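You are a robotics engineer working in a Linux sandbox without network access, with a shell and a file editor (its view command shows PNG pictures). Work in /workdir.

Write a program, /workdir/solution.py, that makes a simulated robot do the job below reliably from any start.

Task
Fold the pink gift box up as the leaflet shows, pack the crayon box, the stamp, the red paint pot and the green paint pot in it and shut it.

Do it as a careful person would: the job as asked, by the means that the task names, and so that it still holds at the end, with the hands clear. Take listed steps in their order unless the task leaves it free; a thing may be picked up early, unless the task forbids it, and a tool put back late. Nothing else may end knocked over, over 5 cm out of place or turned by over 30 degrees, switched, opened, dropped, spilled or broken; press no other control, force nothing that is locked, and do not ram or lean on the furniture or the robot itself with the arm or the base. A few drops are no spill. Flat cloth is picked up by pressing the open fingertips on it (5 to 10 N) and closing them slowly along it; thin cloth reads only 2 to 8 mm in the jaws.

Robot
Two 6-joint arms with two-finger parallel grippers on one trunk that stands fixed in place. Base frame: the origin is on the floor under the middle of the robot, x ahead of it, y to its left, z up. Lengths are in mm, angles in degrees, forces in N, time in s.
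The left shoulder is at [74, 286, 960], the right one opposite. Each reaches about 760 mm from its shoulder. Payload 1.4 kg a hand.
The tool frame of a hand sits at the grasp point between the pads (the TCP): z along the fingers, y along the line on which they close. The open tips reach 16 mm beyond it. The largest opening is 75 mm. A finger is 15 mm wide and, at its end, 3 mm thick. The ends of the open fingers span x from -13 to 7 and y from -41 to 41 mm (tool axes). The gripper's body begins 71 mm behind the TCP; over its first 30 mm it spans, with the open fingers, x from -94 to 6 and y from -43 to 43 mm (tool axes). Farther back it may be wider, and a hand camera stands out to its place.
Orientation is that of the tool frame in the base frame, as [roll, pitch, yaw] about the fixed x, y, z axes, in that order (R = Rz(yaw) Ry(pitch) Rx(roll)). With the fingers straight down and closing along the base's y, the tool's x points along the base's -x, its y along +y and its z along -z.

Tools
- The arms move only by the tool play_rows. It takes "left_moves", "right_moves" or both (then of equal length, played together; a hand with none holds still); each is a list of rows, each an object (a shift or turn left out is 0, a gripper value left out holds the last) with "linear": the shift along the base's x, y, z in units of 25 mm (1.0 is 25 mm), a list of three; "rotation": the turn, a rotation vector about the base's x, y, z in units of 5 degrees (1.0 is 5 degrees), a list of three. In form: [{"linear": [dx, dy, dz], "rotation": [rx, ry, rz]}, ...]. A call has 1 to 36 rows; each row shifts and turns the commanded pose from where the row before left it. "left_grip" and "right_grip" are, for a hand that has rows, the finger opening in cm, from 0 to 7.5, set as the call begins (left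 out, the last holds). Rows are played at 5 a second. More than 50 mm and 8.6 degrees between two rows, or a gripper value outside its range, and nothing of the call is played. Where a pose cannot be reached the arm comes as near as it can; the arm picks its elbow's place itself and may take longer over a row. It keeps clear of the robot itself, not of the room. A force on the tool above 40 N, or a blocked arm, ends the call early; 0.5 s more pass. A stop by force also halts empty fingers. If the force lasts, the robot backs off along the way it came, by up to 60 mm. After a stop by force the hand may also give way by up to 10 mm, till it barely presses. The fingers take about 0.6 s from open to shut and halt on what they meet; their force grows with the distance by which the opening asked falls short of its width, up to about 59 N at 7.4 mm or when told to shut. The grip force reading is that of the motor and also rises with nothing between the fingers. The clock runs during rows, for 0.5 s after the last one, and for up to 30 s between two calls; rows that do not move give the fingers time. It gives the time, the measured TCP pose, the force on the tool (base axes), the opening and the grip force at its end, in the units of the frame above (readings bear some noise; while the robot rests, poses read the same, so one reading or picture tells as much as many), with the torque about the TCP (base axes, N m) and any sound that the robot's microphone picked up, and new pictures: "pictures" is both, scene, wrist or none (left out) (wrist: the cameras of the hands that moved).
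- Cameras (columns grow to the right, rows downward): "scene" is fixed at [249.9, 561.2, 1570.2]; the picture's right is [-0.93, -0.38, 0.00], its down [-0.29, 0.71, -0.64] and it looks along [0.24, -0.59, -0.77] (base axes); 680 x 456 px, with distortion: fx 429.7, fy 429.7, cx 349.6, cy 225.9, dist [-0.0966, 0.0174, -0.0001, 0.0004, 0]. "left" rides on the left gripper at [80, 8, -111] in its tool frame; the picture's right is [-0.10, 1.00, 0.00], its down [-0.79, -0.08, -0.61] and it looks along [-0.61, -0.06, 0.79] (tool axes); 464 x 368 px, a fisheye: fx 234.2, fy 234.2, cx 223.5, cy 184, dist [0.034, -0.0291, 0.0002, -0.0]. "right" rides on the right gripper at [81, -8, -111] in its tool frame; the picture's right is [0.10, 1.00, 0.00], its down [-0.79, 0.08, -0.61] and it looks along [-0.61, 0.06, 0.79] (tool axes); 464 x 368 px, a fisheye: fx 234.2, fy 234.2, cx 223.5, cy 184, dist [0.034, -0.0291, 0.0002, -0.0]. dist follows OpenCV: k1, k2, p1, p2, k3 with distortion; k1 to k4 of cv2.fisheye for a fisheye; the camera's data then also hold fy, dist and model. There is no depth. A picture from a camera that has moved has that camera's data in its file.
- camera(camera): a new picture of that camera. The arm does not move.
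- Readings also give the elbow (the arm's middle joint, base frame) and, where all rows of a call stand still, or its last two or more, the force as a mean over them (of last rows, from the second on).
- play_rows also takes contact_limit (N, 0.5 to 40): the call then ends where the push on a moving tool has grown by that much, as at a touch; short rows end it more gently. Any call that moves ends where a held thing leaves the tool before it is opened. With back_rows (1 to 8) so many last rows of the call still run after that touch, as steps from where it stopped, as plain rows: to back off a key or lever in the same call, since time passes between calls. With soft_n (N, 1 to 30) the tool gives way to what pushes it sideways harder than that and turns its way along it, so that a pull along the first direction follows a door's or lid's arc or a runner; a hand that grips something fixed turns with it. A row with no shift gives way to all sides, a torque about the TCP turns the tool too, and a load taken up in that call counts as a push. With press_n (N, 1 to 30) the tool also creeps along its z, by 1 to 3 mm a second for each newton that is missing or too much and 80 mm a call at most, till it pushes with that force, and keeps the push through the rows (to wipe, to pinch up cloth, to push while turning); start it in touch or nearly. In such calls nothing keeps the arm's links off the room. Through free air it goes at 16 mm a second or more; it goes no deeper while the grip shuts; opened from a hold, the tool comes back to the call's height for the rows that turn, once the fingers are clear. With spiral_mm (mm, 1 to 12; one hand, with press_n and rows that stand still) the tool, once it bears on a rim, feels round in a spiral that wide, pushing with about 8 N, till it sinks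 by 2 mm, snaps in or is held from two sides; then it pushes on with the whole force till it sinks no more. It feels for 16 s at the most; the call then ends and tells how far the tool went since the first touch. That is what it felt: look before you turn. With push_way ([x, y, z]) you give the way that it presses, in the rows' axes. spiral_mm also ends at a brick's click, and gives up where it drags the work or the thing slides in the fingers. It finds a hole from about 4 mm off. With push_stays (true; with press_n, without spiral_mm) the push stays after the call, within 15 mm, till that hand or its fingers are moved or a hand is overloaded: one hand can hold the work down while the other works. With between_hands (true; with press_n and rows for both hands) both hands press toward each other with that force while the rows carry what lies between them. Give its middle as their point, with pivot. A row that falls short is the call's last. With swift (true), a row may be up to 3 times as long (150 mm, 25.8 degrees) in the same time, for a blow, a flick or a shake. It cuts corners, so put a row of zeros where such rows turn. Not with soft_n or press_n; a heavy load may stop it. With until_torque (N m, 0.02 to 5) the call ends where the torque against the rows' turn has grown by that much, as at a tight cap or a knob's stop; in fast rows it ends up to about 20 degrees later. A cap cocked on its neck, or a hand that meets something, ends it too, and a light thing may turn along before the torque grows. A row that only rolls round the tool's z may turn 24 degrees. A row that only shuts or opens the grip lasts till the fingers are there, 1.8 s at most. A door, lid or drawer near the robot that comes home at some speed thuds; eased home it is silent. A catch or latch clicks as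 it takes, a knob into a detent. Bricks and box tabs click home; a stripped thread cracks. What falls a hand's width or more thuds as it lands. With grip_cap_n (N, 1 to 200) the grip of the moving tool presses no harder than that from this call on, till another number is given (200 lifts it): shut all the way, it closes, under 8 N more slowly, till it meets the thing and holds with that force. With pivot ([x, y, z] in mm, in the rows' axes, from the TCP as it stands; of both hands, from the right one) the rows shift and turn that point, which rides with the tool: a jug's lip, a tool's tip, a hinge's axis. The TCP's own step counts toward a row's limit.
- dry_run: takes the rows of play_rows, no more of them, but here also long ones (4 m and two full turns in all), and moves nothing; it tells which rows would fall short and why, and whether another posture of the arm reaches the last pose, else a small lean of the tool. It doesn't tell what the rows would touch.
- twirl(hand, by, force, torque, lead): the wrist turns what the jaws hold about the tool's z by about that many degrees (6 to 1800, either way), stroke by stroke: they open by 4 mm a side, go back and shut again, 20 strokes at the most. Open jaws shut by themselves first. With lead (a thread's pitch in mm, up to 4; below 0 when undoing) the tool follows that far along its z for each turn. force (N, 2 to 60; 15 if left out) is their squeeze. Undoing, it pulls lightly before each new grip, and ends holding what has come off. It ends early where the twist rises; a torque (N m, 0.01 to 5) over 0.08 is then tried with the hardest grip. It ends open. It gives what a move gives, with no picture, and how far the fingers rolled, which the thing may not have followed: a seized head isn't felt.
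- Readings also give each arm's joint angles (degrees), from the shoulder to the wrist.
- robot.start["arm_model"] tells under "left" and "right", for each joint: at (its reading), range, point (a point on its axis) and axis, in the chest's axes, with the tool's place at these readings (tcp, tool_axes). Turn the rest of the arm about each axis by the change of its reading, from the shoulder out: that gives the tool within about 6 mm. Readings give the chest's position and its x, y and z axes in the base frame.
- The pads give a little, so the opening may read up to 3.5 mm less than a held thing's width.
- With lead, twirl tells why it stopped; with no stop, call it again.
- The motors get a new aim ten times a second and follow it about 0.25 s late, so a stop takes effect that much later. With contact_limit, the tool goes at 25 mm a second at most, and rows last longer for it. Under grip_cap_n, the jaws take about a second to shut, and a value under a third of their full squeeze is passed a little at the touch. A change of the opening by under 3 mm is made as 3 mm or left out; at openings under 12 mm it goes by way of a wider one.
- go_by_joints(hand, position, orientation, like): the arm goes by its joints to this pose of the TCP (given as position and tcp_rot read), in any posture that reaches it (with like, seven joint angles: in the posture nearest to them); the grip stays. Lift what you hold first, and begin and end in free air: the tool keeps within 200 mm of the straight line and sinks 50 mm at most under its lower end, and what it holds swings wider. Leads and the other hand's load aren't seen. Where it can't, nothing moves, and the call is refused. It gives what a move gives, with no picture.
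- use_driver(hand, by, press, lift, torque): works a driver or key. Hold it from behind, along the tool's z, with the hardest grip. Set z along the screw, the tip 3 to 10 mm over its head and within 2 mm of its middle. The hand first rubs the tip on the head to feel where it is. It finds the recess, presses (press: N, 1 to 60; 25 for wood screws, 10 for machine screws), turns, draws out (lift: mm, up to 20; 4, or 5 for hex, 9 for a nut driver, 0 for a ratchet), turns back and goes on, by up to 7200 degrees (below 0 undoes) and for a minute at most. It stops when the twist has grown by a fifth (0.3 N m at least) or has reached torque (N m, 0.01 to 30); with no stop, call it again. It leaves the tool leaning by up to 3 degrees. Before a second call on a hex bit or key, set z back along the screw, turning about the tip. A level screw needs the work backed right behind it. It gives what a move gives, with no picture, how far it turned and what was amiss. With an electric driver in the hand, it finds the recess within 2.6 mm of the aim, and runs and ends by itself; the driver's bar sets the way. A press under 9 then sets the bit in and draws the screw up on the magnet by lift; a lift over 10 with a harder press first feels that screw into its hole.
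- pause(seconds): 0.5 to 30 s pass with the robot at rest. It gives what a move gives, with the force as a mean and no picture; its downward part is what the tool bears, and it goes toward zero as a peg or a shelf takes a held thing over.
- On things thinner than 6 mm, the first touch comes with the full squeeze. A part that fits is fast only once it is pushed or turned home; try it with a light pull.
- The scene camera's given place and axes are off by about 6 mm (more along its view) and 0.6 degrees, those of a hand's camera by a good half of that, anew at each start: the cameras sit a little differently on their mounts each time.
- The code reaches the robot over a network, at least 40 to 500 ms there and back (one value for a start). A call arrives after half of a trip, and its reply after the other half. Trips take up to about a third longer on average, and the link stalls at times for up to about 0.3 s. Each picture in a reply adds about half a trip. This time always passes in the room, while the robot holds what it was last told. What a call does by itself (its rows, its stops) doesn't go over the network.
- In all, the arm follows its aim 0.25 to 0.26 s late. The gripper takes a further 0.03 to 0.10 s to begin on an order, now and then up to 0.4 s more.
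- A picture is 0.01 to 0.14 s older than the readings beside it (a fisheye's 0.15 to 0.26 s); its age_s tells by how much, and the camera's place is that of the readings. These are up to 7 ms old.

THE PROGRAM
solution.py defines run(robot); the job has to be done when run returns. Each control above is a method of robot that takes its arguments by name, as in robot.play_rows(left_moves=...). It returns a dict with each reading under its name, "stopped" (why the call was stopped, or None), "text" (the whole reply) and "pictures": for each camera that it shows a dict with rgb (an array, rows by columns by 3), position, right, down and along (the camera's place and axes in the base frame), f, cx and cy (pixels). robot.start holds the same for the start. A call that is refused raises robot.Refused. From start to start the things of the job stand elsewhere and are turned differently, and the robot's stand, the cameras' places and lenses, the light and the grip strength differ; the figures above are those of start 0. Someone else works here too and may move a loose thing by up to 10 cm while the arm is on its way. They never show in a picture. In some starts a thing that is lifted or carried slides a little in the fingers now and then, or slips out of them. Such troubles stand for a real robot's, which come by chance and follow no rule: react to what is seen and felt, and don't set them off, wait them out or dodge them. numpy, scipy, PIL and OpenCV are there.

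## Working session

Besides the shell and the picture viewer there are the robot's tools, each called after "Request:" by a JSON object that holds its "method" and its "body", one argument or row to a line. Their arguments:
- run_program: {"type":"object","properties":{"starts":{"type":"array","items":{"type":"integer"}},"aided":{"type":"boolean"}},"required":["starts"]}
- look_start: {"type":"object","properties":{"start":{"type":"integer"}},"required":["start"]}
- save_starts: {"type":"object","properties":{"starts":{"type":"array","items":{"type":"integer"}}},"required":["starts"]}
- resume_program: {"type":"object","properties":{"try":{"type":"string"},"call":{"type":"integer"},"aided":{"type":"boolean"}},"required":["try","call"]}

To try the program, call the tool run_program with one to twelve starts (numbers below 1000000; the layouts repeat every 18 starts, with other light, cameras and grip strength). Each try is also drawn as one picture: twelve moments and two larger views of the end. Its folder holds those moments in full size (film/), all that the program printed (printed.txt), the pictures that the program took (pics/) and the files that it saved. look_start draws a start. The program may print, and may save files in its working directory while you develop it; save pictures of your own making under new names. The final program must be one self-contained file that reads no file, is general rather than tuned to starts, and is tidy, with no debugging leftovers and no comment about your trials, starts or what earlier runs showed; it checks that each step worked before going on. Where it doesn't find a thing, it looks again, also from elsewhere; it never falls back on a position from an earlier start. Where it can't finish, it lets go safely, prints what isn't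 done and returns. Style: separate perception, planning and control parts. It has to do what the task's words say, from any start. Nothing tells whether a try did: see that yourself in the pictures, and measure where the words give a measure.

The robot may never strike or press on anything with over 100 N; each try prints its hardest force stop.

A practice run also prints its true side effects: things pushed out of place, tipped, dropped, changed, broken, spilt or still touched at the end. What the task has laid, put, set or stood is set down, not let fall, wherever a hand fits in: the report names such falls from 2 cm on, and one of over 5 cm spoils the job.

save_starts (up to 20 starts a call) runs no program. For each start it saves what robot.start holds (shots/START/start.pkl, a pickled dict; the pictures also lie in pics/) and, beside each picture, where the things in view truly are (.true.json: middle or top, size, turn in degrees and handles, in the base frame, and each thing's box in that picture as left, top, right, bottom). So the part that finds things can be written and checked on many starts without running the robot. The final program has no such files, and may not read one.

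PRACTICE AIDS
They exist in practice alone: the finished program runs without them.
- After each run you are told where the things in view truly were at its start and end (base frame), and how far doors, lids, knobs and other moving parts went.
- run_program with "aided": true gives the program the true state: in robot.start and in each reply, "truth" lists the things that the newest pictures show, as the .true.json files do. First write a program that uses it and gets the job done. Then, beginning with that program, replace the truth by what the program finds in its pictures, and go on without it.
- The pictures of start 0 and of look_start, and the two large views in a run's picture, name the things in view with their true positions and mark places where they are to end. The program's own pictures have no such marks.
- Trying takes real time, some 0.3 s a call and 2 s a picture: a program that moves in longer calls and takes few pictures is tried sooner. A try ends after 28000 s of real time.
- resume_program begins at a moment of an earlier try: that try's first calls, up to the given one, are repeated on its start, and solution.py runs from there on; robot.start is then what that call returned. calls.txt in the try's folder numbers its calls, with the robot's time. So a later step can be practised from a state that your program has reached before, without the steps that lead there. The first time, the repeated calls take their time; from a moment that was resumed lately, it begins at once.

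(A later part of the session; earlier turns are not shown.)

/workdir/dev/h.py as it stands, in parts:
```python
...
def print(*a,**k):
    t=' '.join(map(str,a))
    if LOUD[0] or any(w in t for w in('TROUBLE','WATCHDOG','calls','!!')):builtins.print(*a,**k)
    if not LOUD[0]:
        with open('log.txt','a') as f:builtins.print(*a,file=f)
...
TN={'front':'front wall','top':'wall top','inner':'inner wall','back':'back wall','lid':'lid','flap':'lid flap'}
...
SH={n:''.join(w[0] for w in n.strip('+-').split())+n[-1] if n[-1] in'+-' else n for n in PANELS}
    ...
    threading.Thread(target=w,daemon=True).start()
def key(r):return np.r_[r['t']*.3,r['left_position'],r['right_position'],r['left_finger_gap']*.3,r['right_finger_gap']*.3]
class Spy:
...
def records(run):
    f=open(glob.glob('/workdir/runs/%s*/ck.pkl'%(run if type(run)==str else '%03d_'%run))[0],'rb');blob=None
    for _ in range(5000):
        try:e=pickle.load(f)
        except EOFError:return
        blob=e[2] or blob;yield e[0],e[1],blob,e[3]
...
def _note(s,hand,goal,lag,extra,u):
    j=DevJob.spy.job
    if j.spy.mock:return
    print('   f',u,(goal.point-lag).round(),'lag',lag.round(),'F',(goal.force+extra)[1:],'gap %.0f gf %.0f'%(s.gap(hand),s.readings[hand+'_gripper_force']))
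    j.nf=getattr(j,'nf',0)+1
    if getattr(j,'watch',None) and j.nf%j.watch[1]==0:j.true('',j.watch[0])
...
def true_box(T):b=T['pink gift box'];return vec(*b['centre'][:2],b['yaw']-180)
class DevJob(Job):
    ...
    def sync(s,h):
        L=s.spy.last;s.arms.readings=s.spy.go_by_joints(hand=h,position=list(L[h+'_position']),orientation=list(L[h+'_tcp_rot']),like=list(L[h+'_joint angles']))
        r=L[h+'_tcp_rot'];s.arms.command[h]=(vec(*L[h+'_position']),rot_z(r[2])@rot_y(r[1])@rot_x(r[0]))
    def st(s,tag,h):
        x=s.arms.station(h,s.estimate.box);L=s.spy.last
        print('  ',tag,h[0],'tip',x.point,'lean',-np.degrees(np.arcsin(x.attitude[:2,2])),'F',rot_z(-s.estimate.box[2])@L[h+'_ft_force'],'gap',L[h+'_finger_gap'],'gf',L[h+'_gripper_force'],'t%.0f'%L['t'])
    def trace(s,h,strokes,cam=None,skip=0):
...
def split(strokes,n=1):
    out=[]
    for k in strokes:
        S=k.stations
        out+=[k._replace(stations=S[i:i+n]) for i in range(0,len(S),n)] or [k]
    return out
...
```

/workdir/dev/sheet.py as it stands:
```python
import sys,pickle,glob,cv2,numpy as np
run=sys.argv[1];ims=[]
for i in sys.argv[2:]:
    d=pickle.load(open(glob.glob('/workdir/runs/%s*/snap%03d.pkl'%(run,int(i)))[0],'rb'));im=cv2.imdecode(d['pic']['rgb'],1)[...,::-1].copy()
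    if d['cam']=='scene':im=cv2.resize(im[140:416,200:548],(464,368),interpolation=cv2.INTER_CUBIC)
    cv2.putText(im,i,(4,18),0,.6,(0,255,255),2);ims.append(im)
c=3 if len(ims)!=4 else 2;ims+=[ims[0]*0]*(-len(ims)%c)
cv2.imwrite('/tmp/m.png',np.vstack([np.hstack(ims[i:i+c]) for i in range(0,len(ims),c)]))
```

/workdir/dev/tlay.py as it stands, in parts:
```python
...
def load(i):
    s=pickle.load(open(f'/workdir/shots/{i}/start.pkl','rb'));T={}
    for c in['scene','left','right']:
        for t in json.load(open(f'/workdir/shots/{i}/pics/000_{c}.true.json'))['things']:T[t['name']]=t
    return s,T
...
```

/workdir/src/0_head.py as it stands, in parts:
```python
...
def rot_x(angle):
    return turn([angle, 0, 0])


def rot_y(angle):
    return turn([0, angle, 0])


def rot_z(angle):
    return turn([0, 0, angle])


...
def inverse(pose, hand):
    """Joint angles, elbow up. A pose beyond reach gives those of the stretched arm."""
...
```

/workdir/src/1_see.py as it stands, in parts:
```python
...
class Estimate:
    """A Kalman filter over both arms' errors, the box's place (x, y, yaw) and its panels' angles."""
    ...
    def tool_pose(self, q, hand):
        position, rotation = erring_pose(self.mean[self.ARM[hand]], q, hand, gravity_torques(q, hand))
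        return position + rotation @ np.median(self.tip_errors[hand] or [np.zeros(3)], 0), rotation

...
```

```bash
cd /workdir; cat runs/062_*/printed.txt | cut -c1-130 | sed 's/  */ /g' | head -50; cat runs/062_*/solution.py | head -30
```

```text
restored 0.2
 TRUE0 [ 363. 129. -180.] z 741.0 front=30 top=8 inner=2 s-=77 s+=78 fe-=83 fe+=83
 see1 t464 r ok 109/140 [-1.2 3.9 -0.2] 
 f 3 [-1. 66. 80.] lag [ 1. 8. -6.] F [-2.8 -1. ] gap 46 gf 0
 f 6 [-1. 56. 75.] lag [ 1. 5. -2.] F [-4. -3.8] gap 46 gf 0
 f 8 [-1. 49. 67.] lag [ 1. 1. -1.] F [-2.4 -6.4] gap 46 gf 1
 f 10 [-1. 48. 56.] lag [ 1. -4. 2.] F [-1.3 -7.6] gap 38 gf 2
 f 13 [-1. 47. 41.] lag [ 1. -5. 8.] F [ 0.6 -6.9] gap 38 gf 2
 f 15 [-1. 46. 39.] lag [ 1. -3. -3.] F [-0.2 -8.7] gap 35 gf 1
 f 15 [-1. 47. 38.] lag [ 1. -1. -10.] F [-1.2 -9.7] gap 35 gf 0
 f 15 [-1. 46. 38.] lag [ 1. -0. -9.] F [ -2.1 -12.2] gap 35 gf 0
 f 15 [-1. 46. 37.] lag [ 1. -0. -8.] F [ -2.9 -14.3] gap 35 gf 0
 f 16 [-1. 43. 34.] lag [ 1. 3. -5.] F [ -3. -15.5] gap 35 gf 0
 f 19 [ 4. 45. 2.] lag [-4. 3. 23.] F [-0.5 -7.8] gap 31 gf 2
 f 21 [ 4. 53. 1.] lag [-4. 5. 17.] F [1.2 0.6] gap 25 gf 10
True
 rolled r tip [ 5. 70.9 4.4] lean [-0.5 1. ] F [ -9.5 -11.4 -9. ] gap 16.4 gf 8.8 t486
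 TRUE2 squeezed [ 362. 129. -180.] z 741.0 front=90 top=76 inner=103 s-=88 s+=89 fe-=90 fe+=90 w+=90
 see3 t500 r ok 244/269 [0.7 3.9 0.5] 
 >> 34 heard: click, click
 s1 r tip [ 1.8 69. 45.3] lean [-0.5 0.3] F [ 1.1 1.8 21.1] gap 69.8 gf 0.1 t507
 TRUE4 [ 362. 129. -180.] z 742.0 front=91 top=88 inner=91 s-=89 s+=89 fe-=91 fe+=91 w-=88 w+=90
 s2 r tip [ 1.1 72. 97.9] lean [-0.8 -0.7] F [ 1.5 0.9 -1.6] gap 70.0 gf 0.1 t510
 TRUE5 [ 362. 129. -180.] z 742.0 front=89 top=88 inner=91 s-=89 s+=89 fe-=90 fe+=90 w-=88 w+=90
 TRUE6 held [ 363. 130. -180.] z 742.0 front=90 top=88 inner=93 s-=89 s+=89 fe-=90 fe+=90 w-=88 w+=90
 see7 t519 l ok 203/231 [1.2 1.5 0.7] 
 >> 49 left hand out of reach, approached as far as the arm can: row 1 (row 1: the arm would meet the other arm; short by 6.0 mm
TROUBLE the left hand was halted (out of reach)
calls 49 t 533.7
import sys
sys.path.insert(0,'/workdir/dev')
from h import *
def plan(j):
    A=j.arms
    j.sync('right');j.true('','right',True)
    if j.spy.mock:
        for n,a in(('front',30),('top',8),('inner',2)):j.estimate.panel_moved(n,a)
    A.play('left',hold_down((0,-30),attitude((1,0),(0,-1),25),30)[1])
    B=brace(30);A.play('left',B[0])
    S=wall_raise(j.angles());A.play('right',[S[0]._replace(stations=S[0].stations[:1],rest=1)]);j.estimate.box_moved(4);j.estimate.panel_moved('side+',89);j.glance('right')
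    A.play('right',wall_raise(j.angles()))
    print(A.follow('right',wall_roll()));j.st('rolled','right')
    A.play('right',wall_squeeze());j.true('squeezed','right',True)
    A.play('left',B[1]+[Stroke([Station(vec(0,-170,130),attitude((1,0)))],75)])
    j.estimate.box_moved(3);j.glance('right')
    j.trace('right',wall_press(22),'right',1)
    H=wall_hold();A.play('right',H[0]);j.true('held','left',True);j.estimate.box_moved(3);j.glance('left')
    for n in('back ear-','back ear+'):
        A.play('left',ear_fold(n,89,0,14));j.true(n,'left',True)
    A.play('left',lid_lift(j.angles()));j.true('lifted','scene',True)
    a=j.angles();s=max(a['back']+a['lid'],15);A.play('left',lid_approach(s));j.true('app','scene')
    A.play('left',lid_push(s,90));j.true('90','scene')
    A.play('left',lid_push(90,112));j.true('112','scene')
    A.play('right',H[1][:2]+[Stroke([Station(vec(0,73,70),attitude((1,0))),Station(vec(0,190,110),attitude((1,0)))])]);j.true('free','scene')
    for a,b in((112,140),(140,160),(160,172),(172,184)):
        A.play('left',lid_push(a,b));j.st('lid','left');j.true(str(b),'scene')
    for f in(6,12):A.play('left',[Stroke([on_lid(180,f)],pace=15,rest=2)]);j.st('lid','left');j.true('press','scene')
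    A.play('left',[Stroke([on_lid(180,clear=c) for c in(5,60)],pace=20),Stroke([Station(vec(0,-110,130),attitude((1,0)))])]);j.true('off','scene');j.true('','left')
def run(robot):main(robot,plan,51)
```

```bash
cd /workdir; cat > dev/tr.py <<'E'
import sys,pickle,glob
sys.path.insert(0,'/workdir/dev')
from h import *
def snap(run,i):return pickle.load(open(glob.glob('/workdir/runs/%s*/snap%03d.pkl'%(run,int(i)))[0],'rb'))
def angles(d):return {n:d['truth'].get('pink gift box '+TN[n],{}).get('now',0) for n in PANELS}
if __name__=='__main__':
  for a in sys.argv[1:]:
    r,i=a.split(':');d=snap(r,i);print(a,true_box(d['truth']),' '.join('%s=%.1f'%(SH[n],v) for n,v in angles(d).items()))
E
python3 dev/tr.py 073_start0:53 073_start3:52 073_start10:53 073_start9:54 073_start14:50 062:1 073_start14:51 073_start14:54 073_start14:63; python3 - <<'E'
import sys;sys.path.insert(0,'/workdir/dev')
from tr import *
d=snap('073_start14',63)
for n in('wall top','inner wall','front wall','left side','left front ear'):print(d['truth']['pink gift box '+n])
print(d['truth']['pink gift box'])
E
python3 dev/sheet.py 073_start14 50 51 53 54 62 63
```

```text
073_start0:53 [ 365.  125. -181.] front=31.3 top=5.8 inner=1.4 back=0.0 lid=-0.0 flap=43.4 s-=72.5 s+=90.8 fe-=83.2 fe+=86.6 be-=-0.1 be+=1.2 w-=84.9 w+=87.5
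073_start3:52 [ 368.  133. -180.] front=30.3 top=7.9 inner=2.7 back=0.0 lid=-0.0 flap=42.4 s-=77.1 s+=92.0 fe-=82.7 fe+=88.8 be-=-2.4 be+=-2.8 w-=87.4 w+=89.0
073_start10:53 [ 356.  131. -181.] front=30.2 top=3.3 inner=9.5 back=0.0 lid=-0.0 flap=51.9 s-=75.4 s+=92.0 fe-=83.0 fe+=88.5 be-=0.9 be+=-4.6 w-=87.4 w+=87.9
073_start9:54 [ 369.  137. -181.] front=29.5 top=7.2 inner=1.9 back=0.1 lid=-0.0 flap=43.4 s-=73.8 s+=87.8 fe-=83.3 fe+=81.1 be-=0.3 be+=0.9 w-=86.9 w+=88.0
073_start14:50 [ 362.  130. -180.] front=31.0 top=7.2 inner=2.5 back=0.0 lid=-0.0 flap=54.2 s-=76.5 s+=91.6 fe-=83.7 fe+=87.7 be-=0.7 be+=1.0 w-=87.2 w+=88.8
062:1 [ 362.  129. -180.] front=29.4 top=7.8 inner=1.9 back=0.0 lid=-0.0 flap=93.1 s-=77.3 s+=89.1 fe-=82.8 fe+=83.4 be-=1.2 be+=0.7 w-=88.2 w+=89.6
073_start14:51 [ 393.  127. -177.] front=89.5 top=77.5 inner=101.4 back=-0.0 lid=-0.0 flap=54.2 s-=88.5 s+=89.1 fe-=89.6 fe+=89.6 be-=0.7 be+=1.0 w-=87.2 w+=88.8
073_start14:54 [ 358.  132. -178.] front=89.4 top=81.8 inner=97.2 back=-0.0 lid=-0.0 flap=54.2 s-=88.8 s+=88.8 fe-=89.6 fe+=89.6 be-=0.7 be+=1.0 w-=87.2 w+=88.8
073_start14:63 [ 329.  134. -179.] front=89.3 top=87.8 inner=91.3 back=-0.0 lid=0.0 flap=54.2 s-=89.1 s+=89.1 fe-=89.6 fe+=89.6 be-=0.7 be+=1.0 w-=87.1 w+=88.8
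{'name': 'pink gift box wall top', 'centre': [331.0, 61.0, 787.0], 'moves': 'turns', 'axis': [-1.0, -0.02, 0.0], 'pivot': [331.0, 57.0, 786.0], 'now': 87.8, 'shut_open': [90.0, 0.0]}
{'name': 'pink gift box inner wall', 'centre': [331.0, 65.0, 765.0], 'handles': [[331.0, 65.0, 751.0]], 'moves': 'turns', 'axis': [-1.0, -0.02, 0.0], 'pivot': [331.0, 64.0, 787.0], 'now': 91.3, 'shut_open': [90.0, 0.0]}
{'name': 'pink gift box front wall', 'centre': [331.0, 58.0, 764.0], 'moves': 'turns', 'axis': [-1.0, -0.02, 0.0], 'pivot': [331.0, 58.0, 741.0], 'now': 89.3, 'shut_open': [90.0, 0.0]}
{'name': 'pink gift box left side', 'centre': [242.0, 132.0, 764.0], 'moves': 'turns', 'axis': [-0.02, 1.0, 0.0], 'pivot': [243.0, 132.0, 742.0], 'now': 89.1, 'shut_open': [90.0, 0.0]}
{'name': 'pink gift box left front ear', 'centre': [272.0, 60.0, 765.0], 'handles': [[295.0, 60.0, 756.0]], 'moves': 'turns', 'axis': [-0.02, 0.0, 1.0], 'pivot': [244.0, 59.0, 765.0], 'now': 89.6, 'shut_open': [90.0, 0.0]}
{'name': 'pink gift box', 'centre': [329.0, 134.0, 742.0], 'size': [173.0, 153.0, 3.0], 'yaw': 1.0, 'tilt': 0, 'foot_top_z': [740.0, 743.0]}
```

View /tmp/m.png

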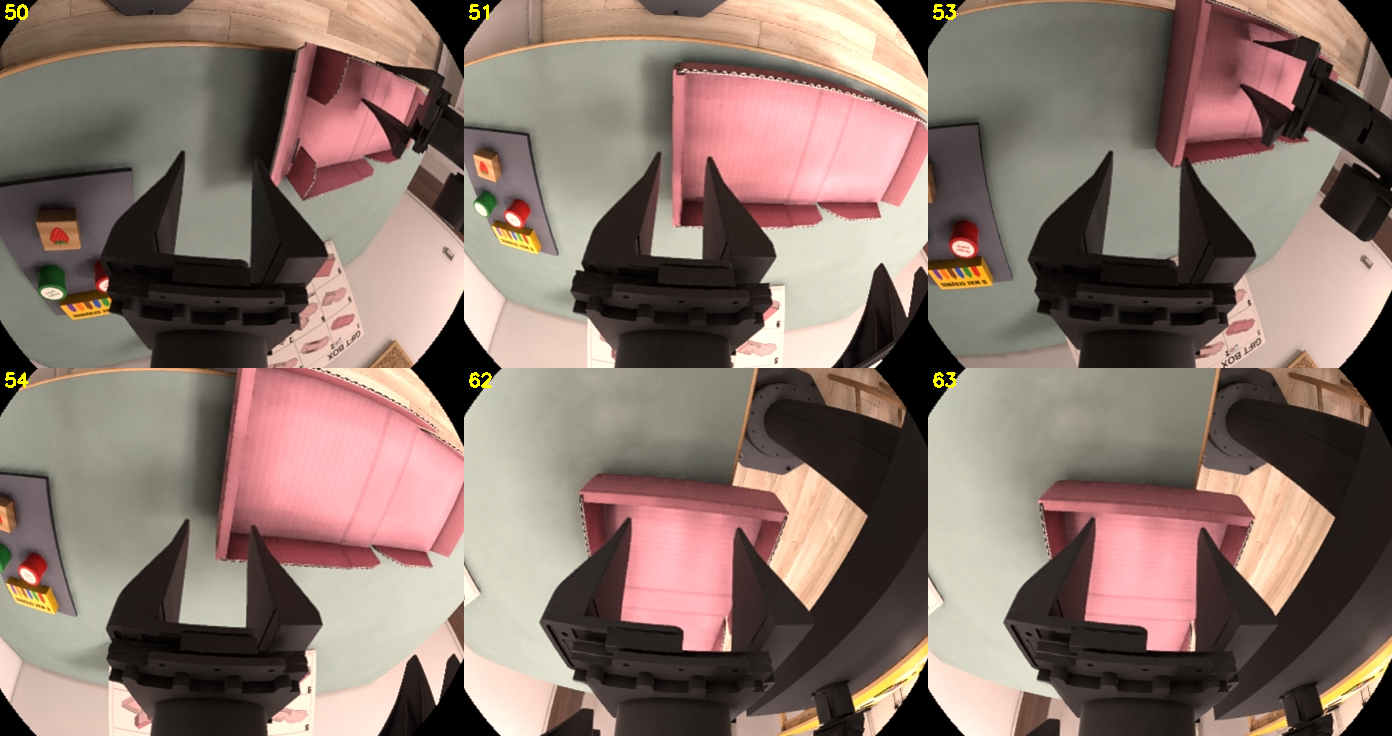

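```bash
cd /workdir; cat > dev/rd.py <<'E'
import sys;sys.path.insert(0,'/workdir/dev')
from h import *
run,hand,t0,t1=sys.argv[1],sys.argv[2],float(sys.argv[3]),float(sys.argv[4]);box=vec(*map(float,sys.argv[5].split(','))) if len(sys.argv)>5 else None
last=None
for k,a,b,L in records(run):
    if t0<=L['t']<=t1:
        E=Estimate();E.__dict__.update(pickle.loads(b)[1]);bx=E.box if box is None else box
        r=L[hand+'_tcp_rot'];q=inverse((vec(*L[hand+'_position']),rot_z(r[2])@rot_y(r[1])@rot_x(r[0])),hand)
        P,R=E.tool_pose(q,hand);B=rot_z(-bx[2]);g=L[hand+'_finger_gap']
        T=[B@(P+R@vec(0,s*g/2,16)-[bx[0],bx[1],TABLE]) for s in(-1,1)]
        txt='%s %s lean %s gap %.0f gf %.0f F %s'%(T[0].round(),T[1].round(),-np.degrees(np.arcsin((B@R)[:2,2])).round(),g,L[hand+'_gripper_force'],(B@L[hand+'_ft_force']).round())
        if last is None or abs(np.r_[T[0],T[1]]-last).max()>1.5:print('t%.0f'%L['t'],txt.replace('.',''));last=np.r_[T[0],T[1]]
E
python3 dev/rd.py 073_start14 left 418 480 367,130,-180.5; echo; python3 dev/rd.py 073_start3 left 390 432 362,132,-180; python3 dev/rd.py 073_start3 right 412 432 362,132,-180
```

```text
t419 [101 -43 113] [ 26 -42 107] lean [ -4 -25] gap 74 gf 0 F [ 5 -0 -2]
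t421 [100 -39  25] [ 26 -37  21] lean [ -4 -25] gap 74 gf 0 F [-1 -2  2]
t423 [110 -47   8] [ 36 -46   0] lean [ -6 -23] gap 74 gf 0 F [-0  1 27]
t425 [ 94 -46   7] [ 33 -45   1] lean [ -5 -23] gap 61 gf 0 F [ 4  0 28]
t426 [ 94 -47   6] [ 36 -46   1] lean [ -5 -23] gap 58 gf 0 F [ 2  1 25]
t448 [ 87 -41  10] [ 29 -39   6] lean [ -4 -24] gap 58 gf 0 F [0 1 1]
t458 [ 87 -42  10] [ 29 -41   6] lean [ -4 -24] gap 58 gf 0 F [1 1 3]
t461 [106 -44  13] [ 32 -43   6] lean [ -5 -24] gap 75 gf 0 F [-2  2  2]
t464 [ 53 -16 132] [-21 -14 138] lean [  3 -31] gap 75 gf 0 F [ 0  1 -2]
t467 [ -49 -105  156] [ -55 -179  165] lean [7 7] gap 75 gf 0 F [ 2  0 -1]
t471 [ 31  -6 134] [-44  -8 139] lean [  5 -31] gap 75 gf 0 F [ 4 -2 -1]
t474 [ 5  5 65] [-69   3  78] lean [  9 -34] gap 75 gf 0 F [ 1 -1  6]
t476 [ 77 -36  12] [  2 -40   6] lean [ -3 -24] gap 75 gf 0 F [-2  1  1]
t477 [ 63 -35  11] [  5 -38   6] lean [ -3 -24] gap 59 gf 0 F [-2  1  6]

t391 [100 -40 109] [ 26 -39 102] lean [ -5 -25] gap 75 gf 0 F [-2  0  0]
t393 [100 -40  23] [ 26 -38  17] lean [ -4 -25] gap 75 gf 0 F [ 1 -2  2]
t395 [109 -46   7] [ 35 -44  -1] lean [ -6 -24] gap 75 gf 0 F [ 2  0 24]
t396 [ 97 -46   6] [ 35 -44  -1] lean [ -6 -23] gap 63 gf 0 F [ 3  0 27]
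t413 [ 87 -41  11] [ 28 -39   6] lean [ -5 -24] gap 60 gf 0 F [ 0 -1  2]
t424 [106 -42  14] [ 31 -40   7] lean [ -5 -24] gap 75 gf 0 F [-1  0 -1]
t427 [ 31  -7 129] [-43  -4 141] lean [  7 -33] gap 75 gf 0 F [ 1  2 -3]
t430 [-63 -99 153] [ -74 -172  168] lean [ 9 10] gap 75 gf 0 F [ 2 -0 -1]
t413 [ 4 77 22] [ 4 55 23] lean [0 2] gap 22 gf 3 F [0 0 1]
t414 [ 2 80 22] [ 2 58 22] lean [0 1] gap 22 gf 2 F [-5 -5  1]
t415 [ 3 80 22] [ 3 62 22] lean [0 1] gap 18 gf 3 F [-2 -1  1]
t416 [ 2 79 22] [ 2 64 22] lean [0 1] gap 15 gf 3 F [-0  0  0]
t419 [ 3 77 20] [ 3 69 20] lean [ 0 -0] gap 8 gf 46 F [9 9 9]
t421 [ 1 85 24] [ 1 55 25] lean [0 1] gap 30 gf 0 F [-2 -2  1]
t423 [  4  88 107] [  4  57 107] lean [-0 -0] gap 30 gf 0 F [ 6  6 -2]
t427 [  4  87 110] [  3  57 110] lean [-0  0] gap 30 gf 0 F [-0 -1  0]
```

```bash
cd /workdir; ls; wc -l src/*.py dev/*.py solution.py
```

```text
dev
pics
runs
shots
solution.py
src
start0
   264 src/0_head.py
   391 src/1_see.py
   381 src/2_plan.py
   153 src/3_act.py
   306 src/4_job.py
    48 dev/calib.py
    31 dev/cam.py
    35 dev/colfit.py
   192 dev/core.py
    33 dev/exp_065.py
    28 dev/exp_070.py
    43 dev/fit.py
   150 dev/h.py
    46 dev/kin.py
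   160 dev/lib.py
    44 dev/mock.py
    10 dev/mock2.py
    11 dev/mont.py
   256 dev/plan_057.py
   253 dev/plan_058.py
    12 dev/rd.py
     8 dev/sheet.py
   118 dev/steps.py
    11 dev/tgood.py
    17 dev/tlay.py
     8 dev/tr.py
    39 dev/tsee.py
    23 dev/where.py
    28 solution.py
  3099 total
```

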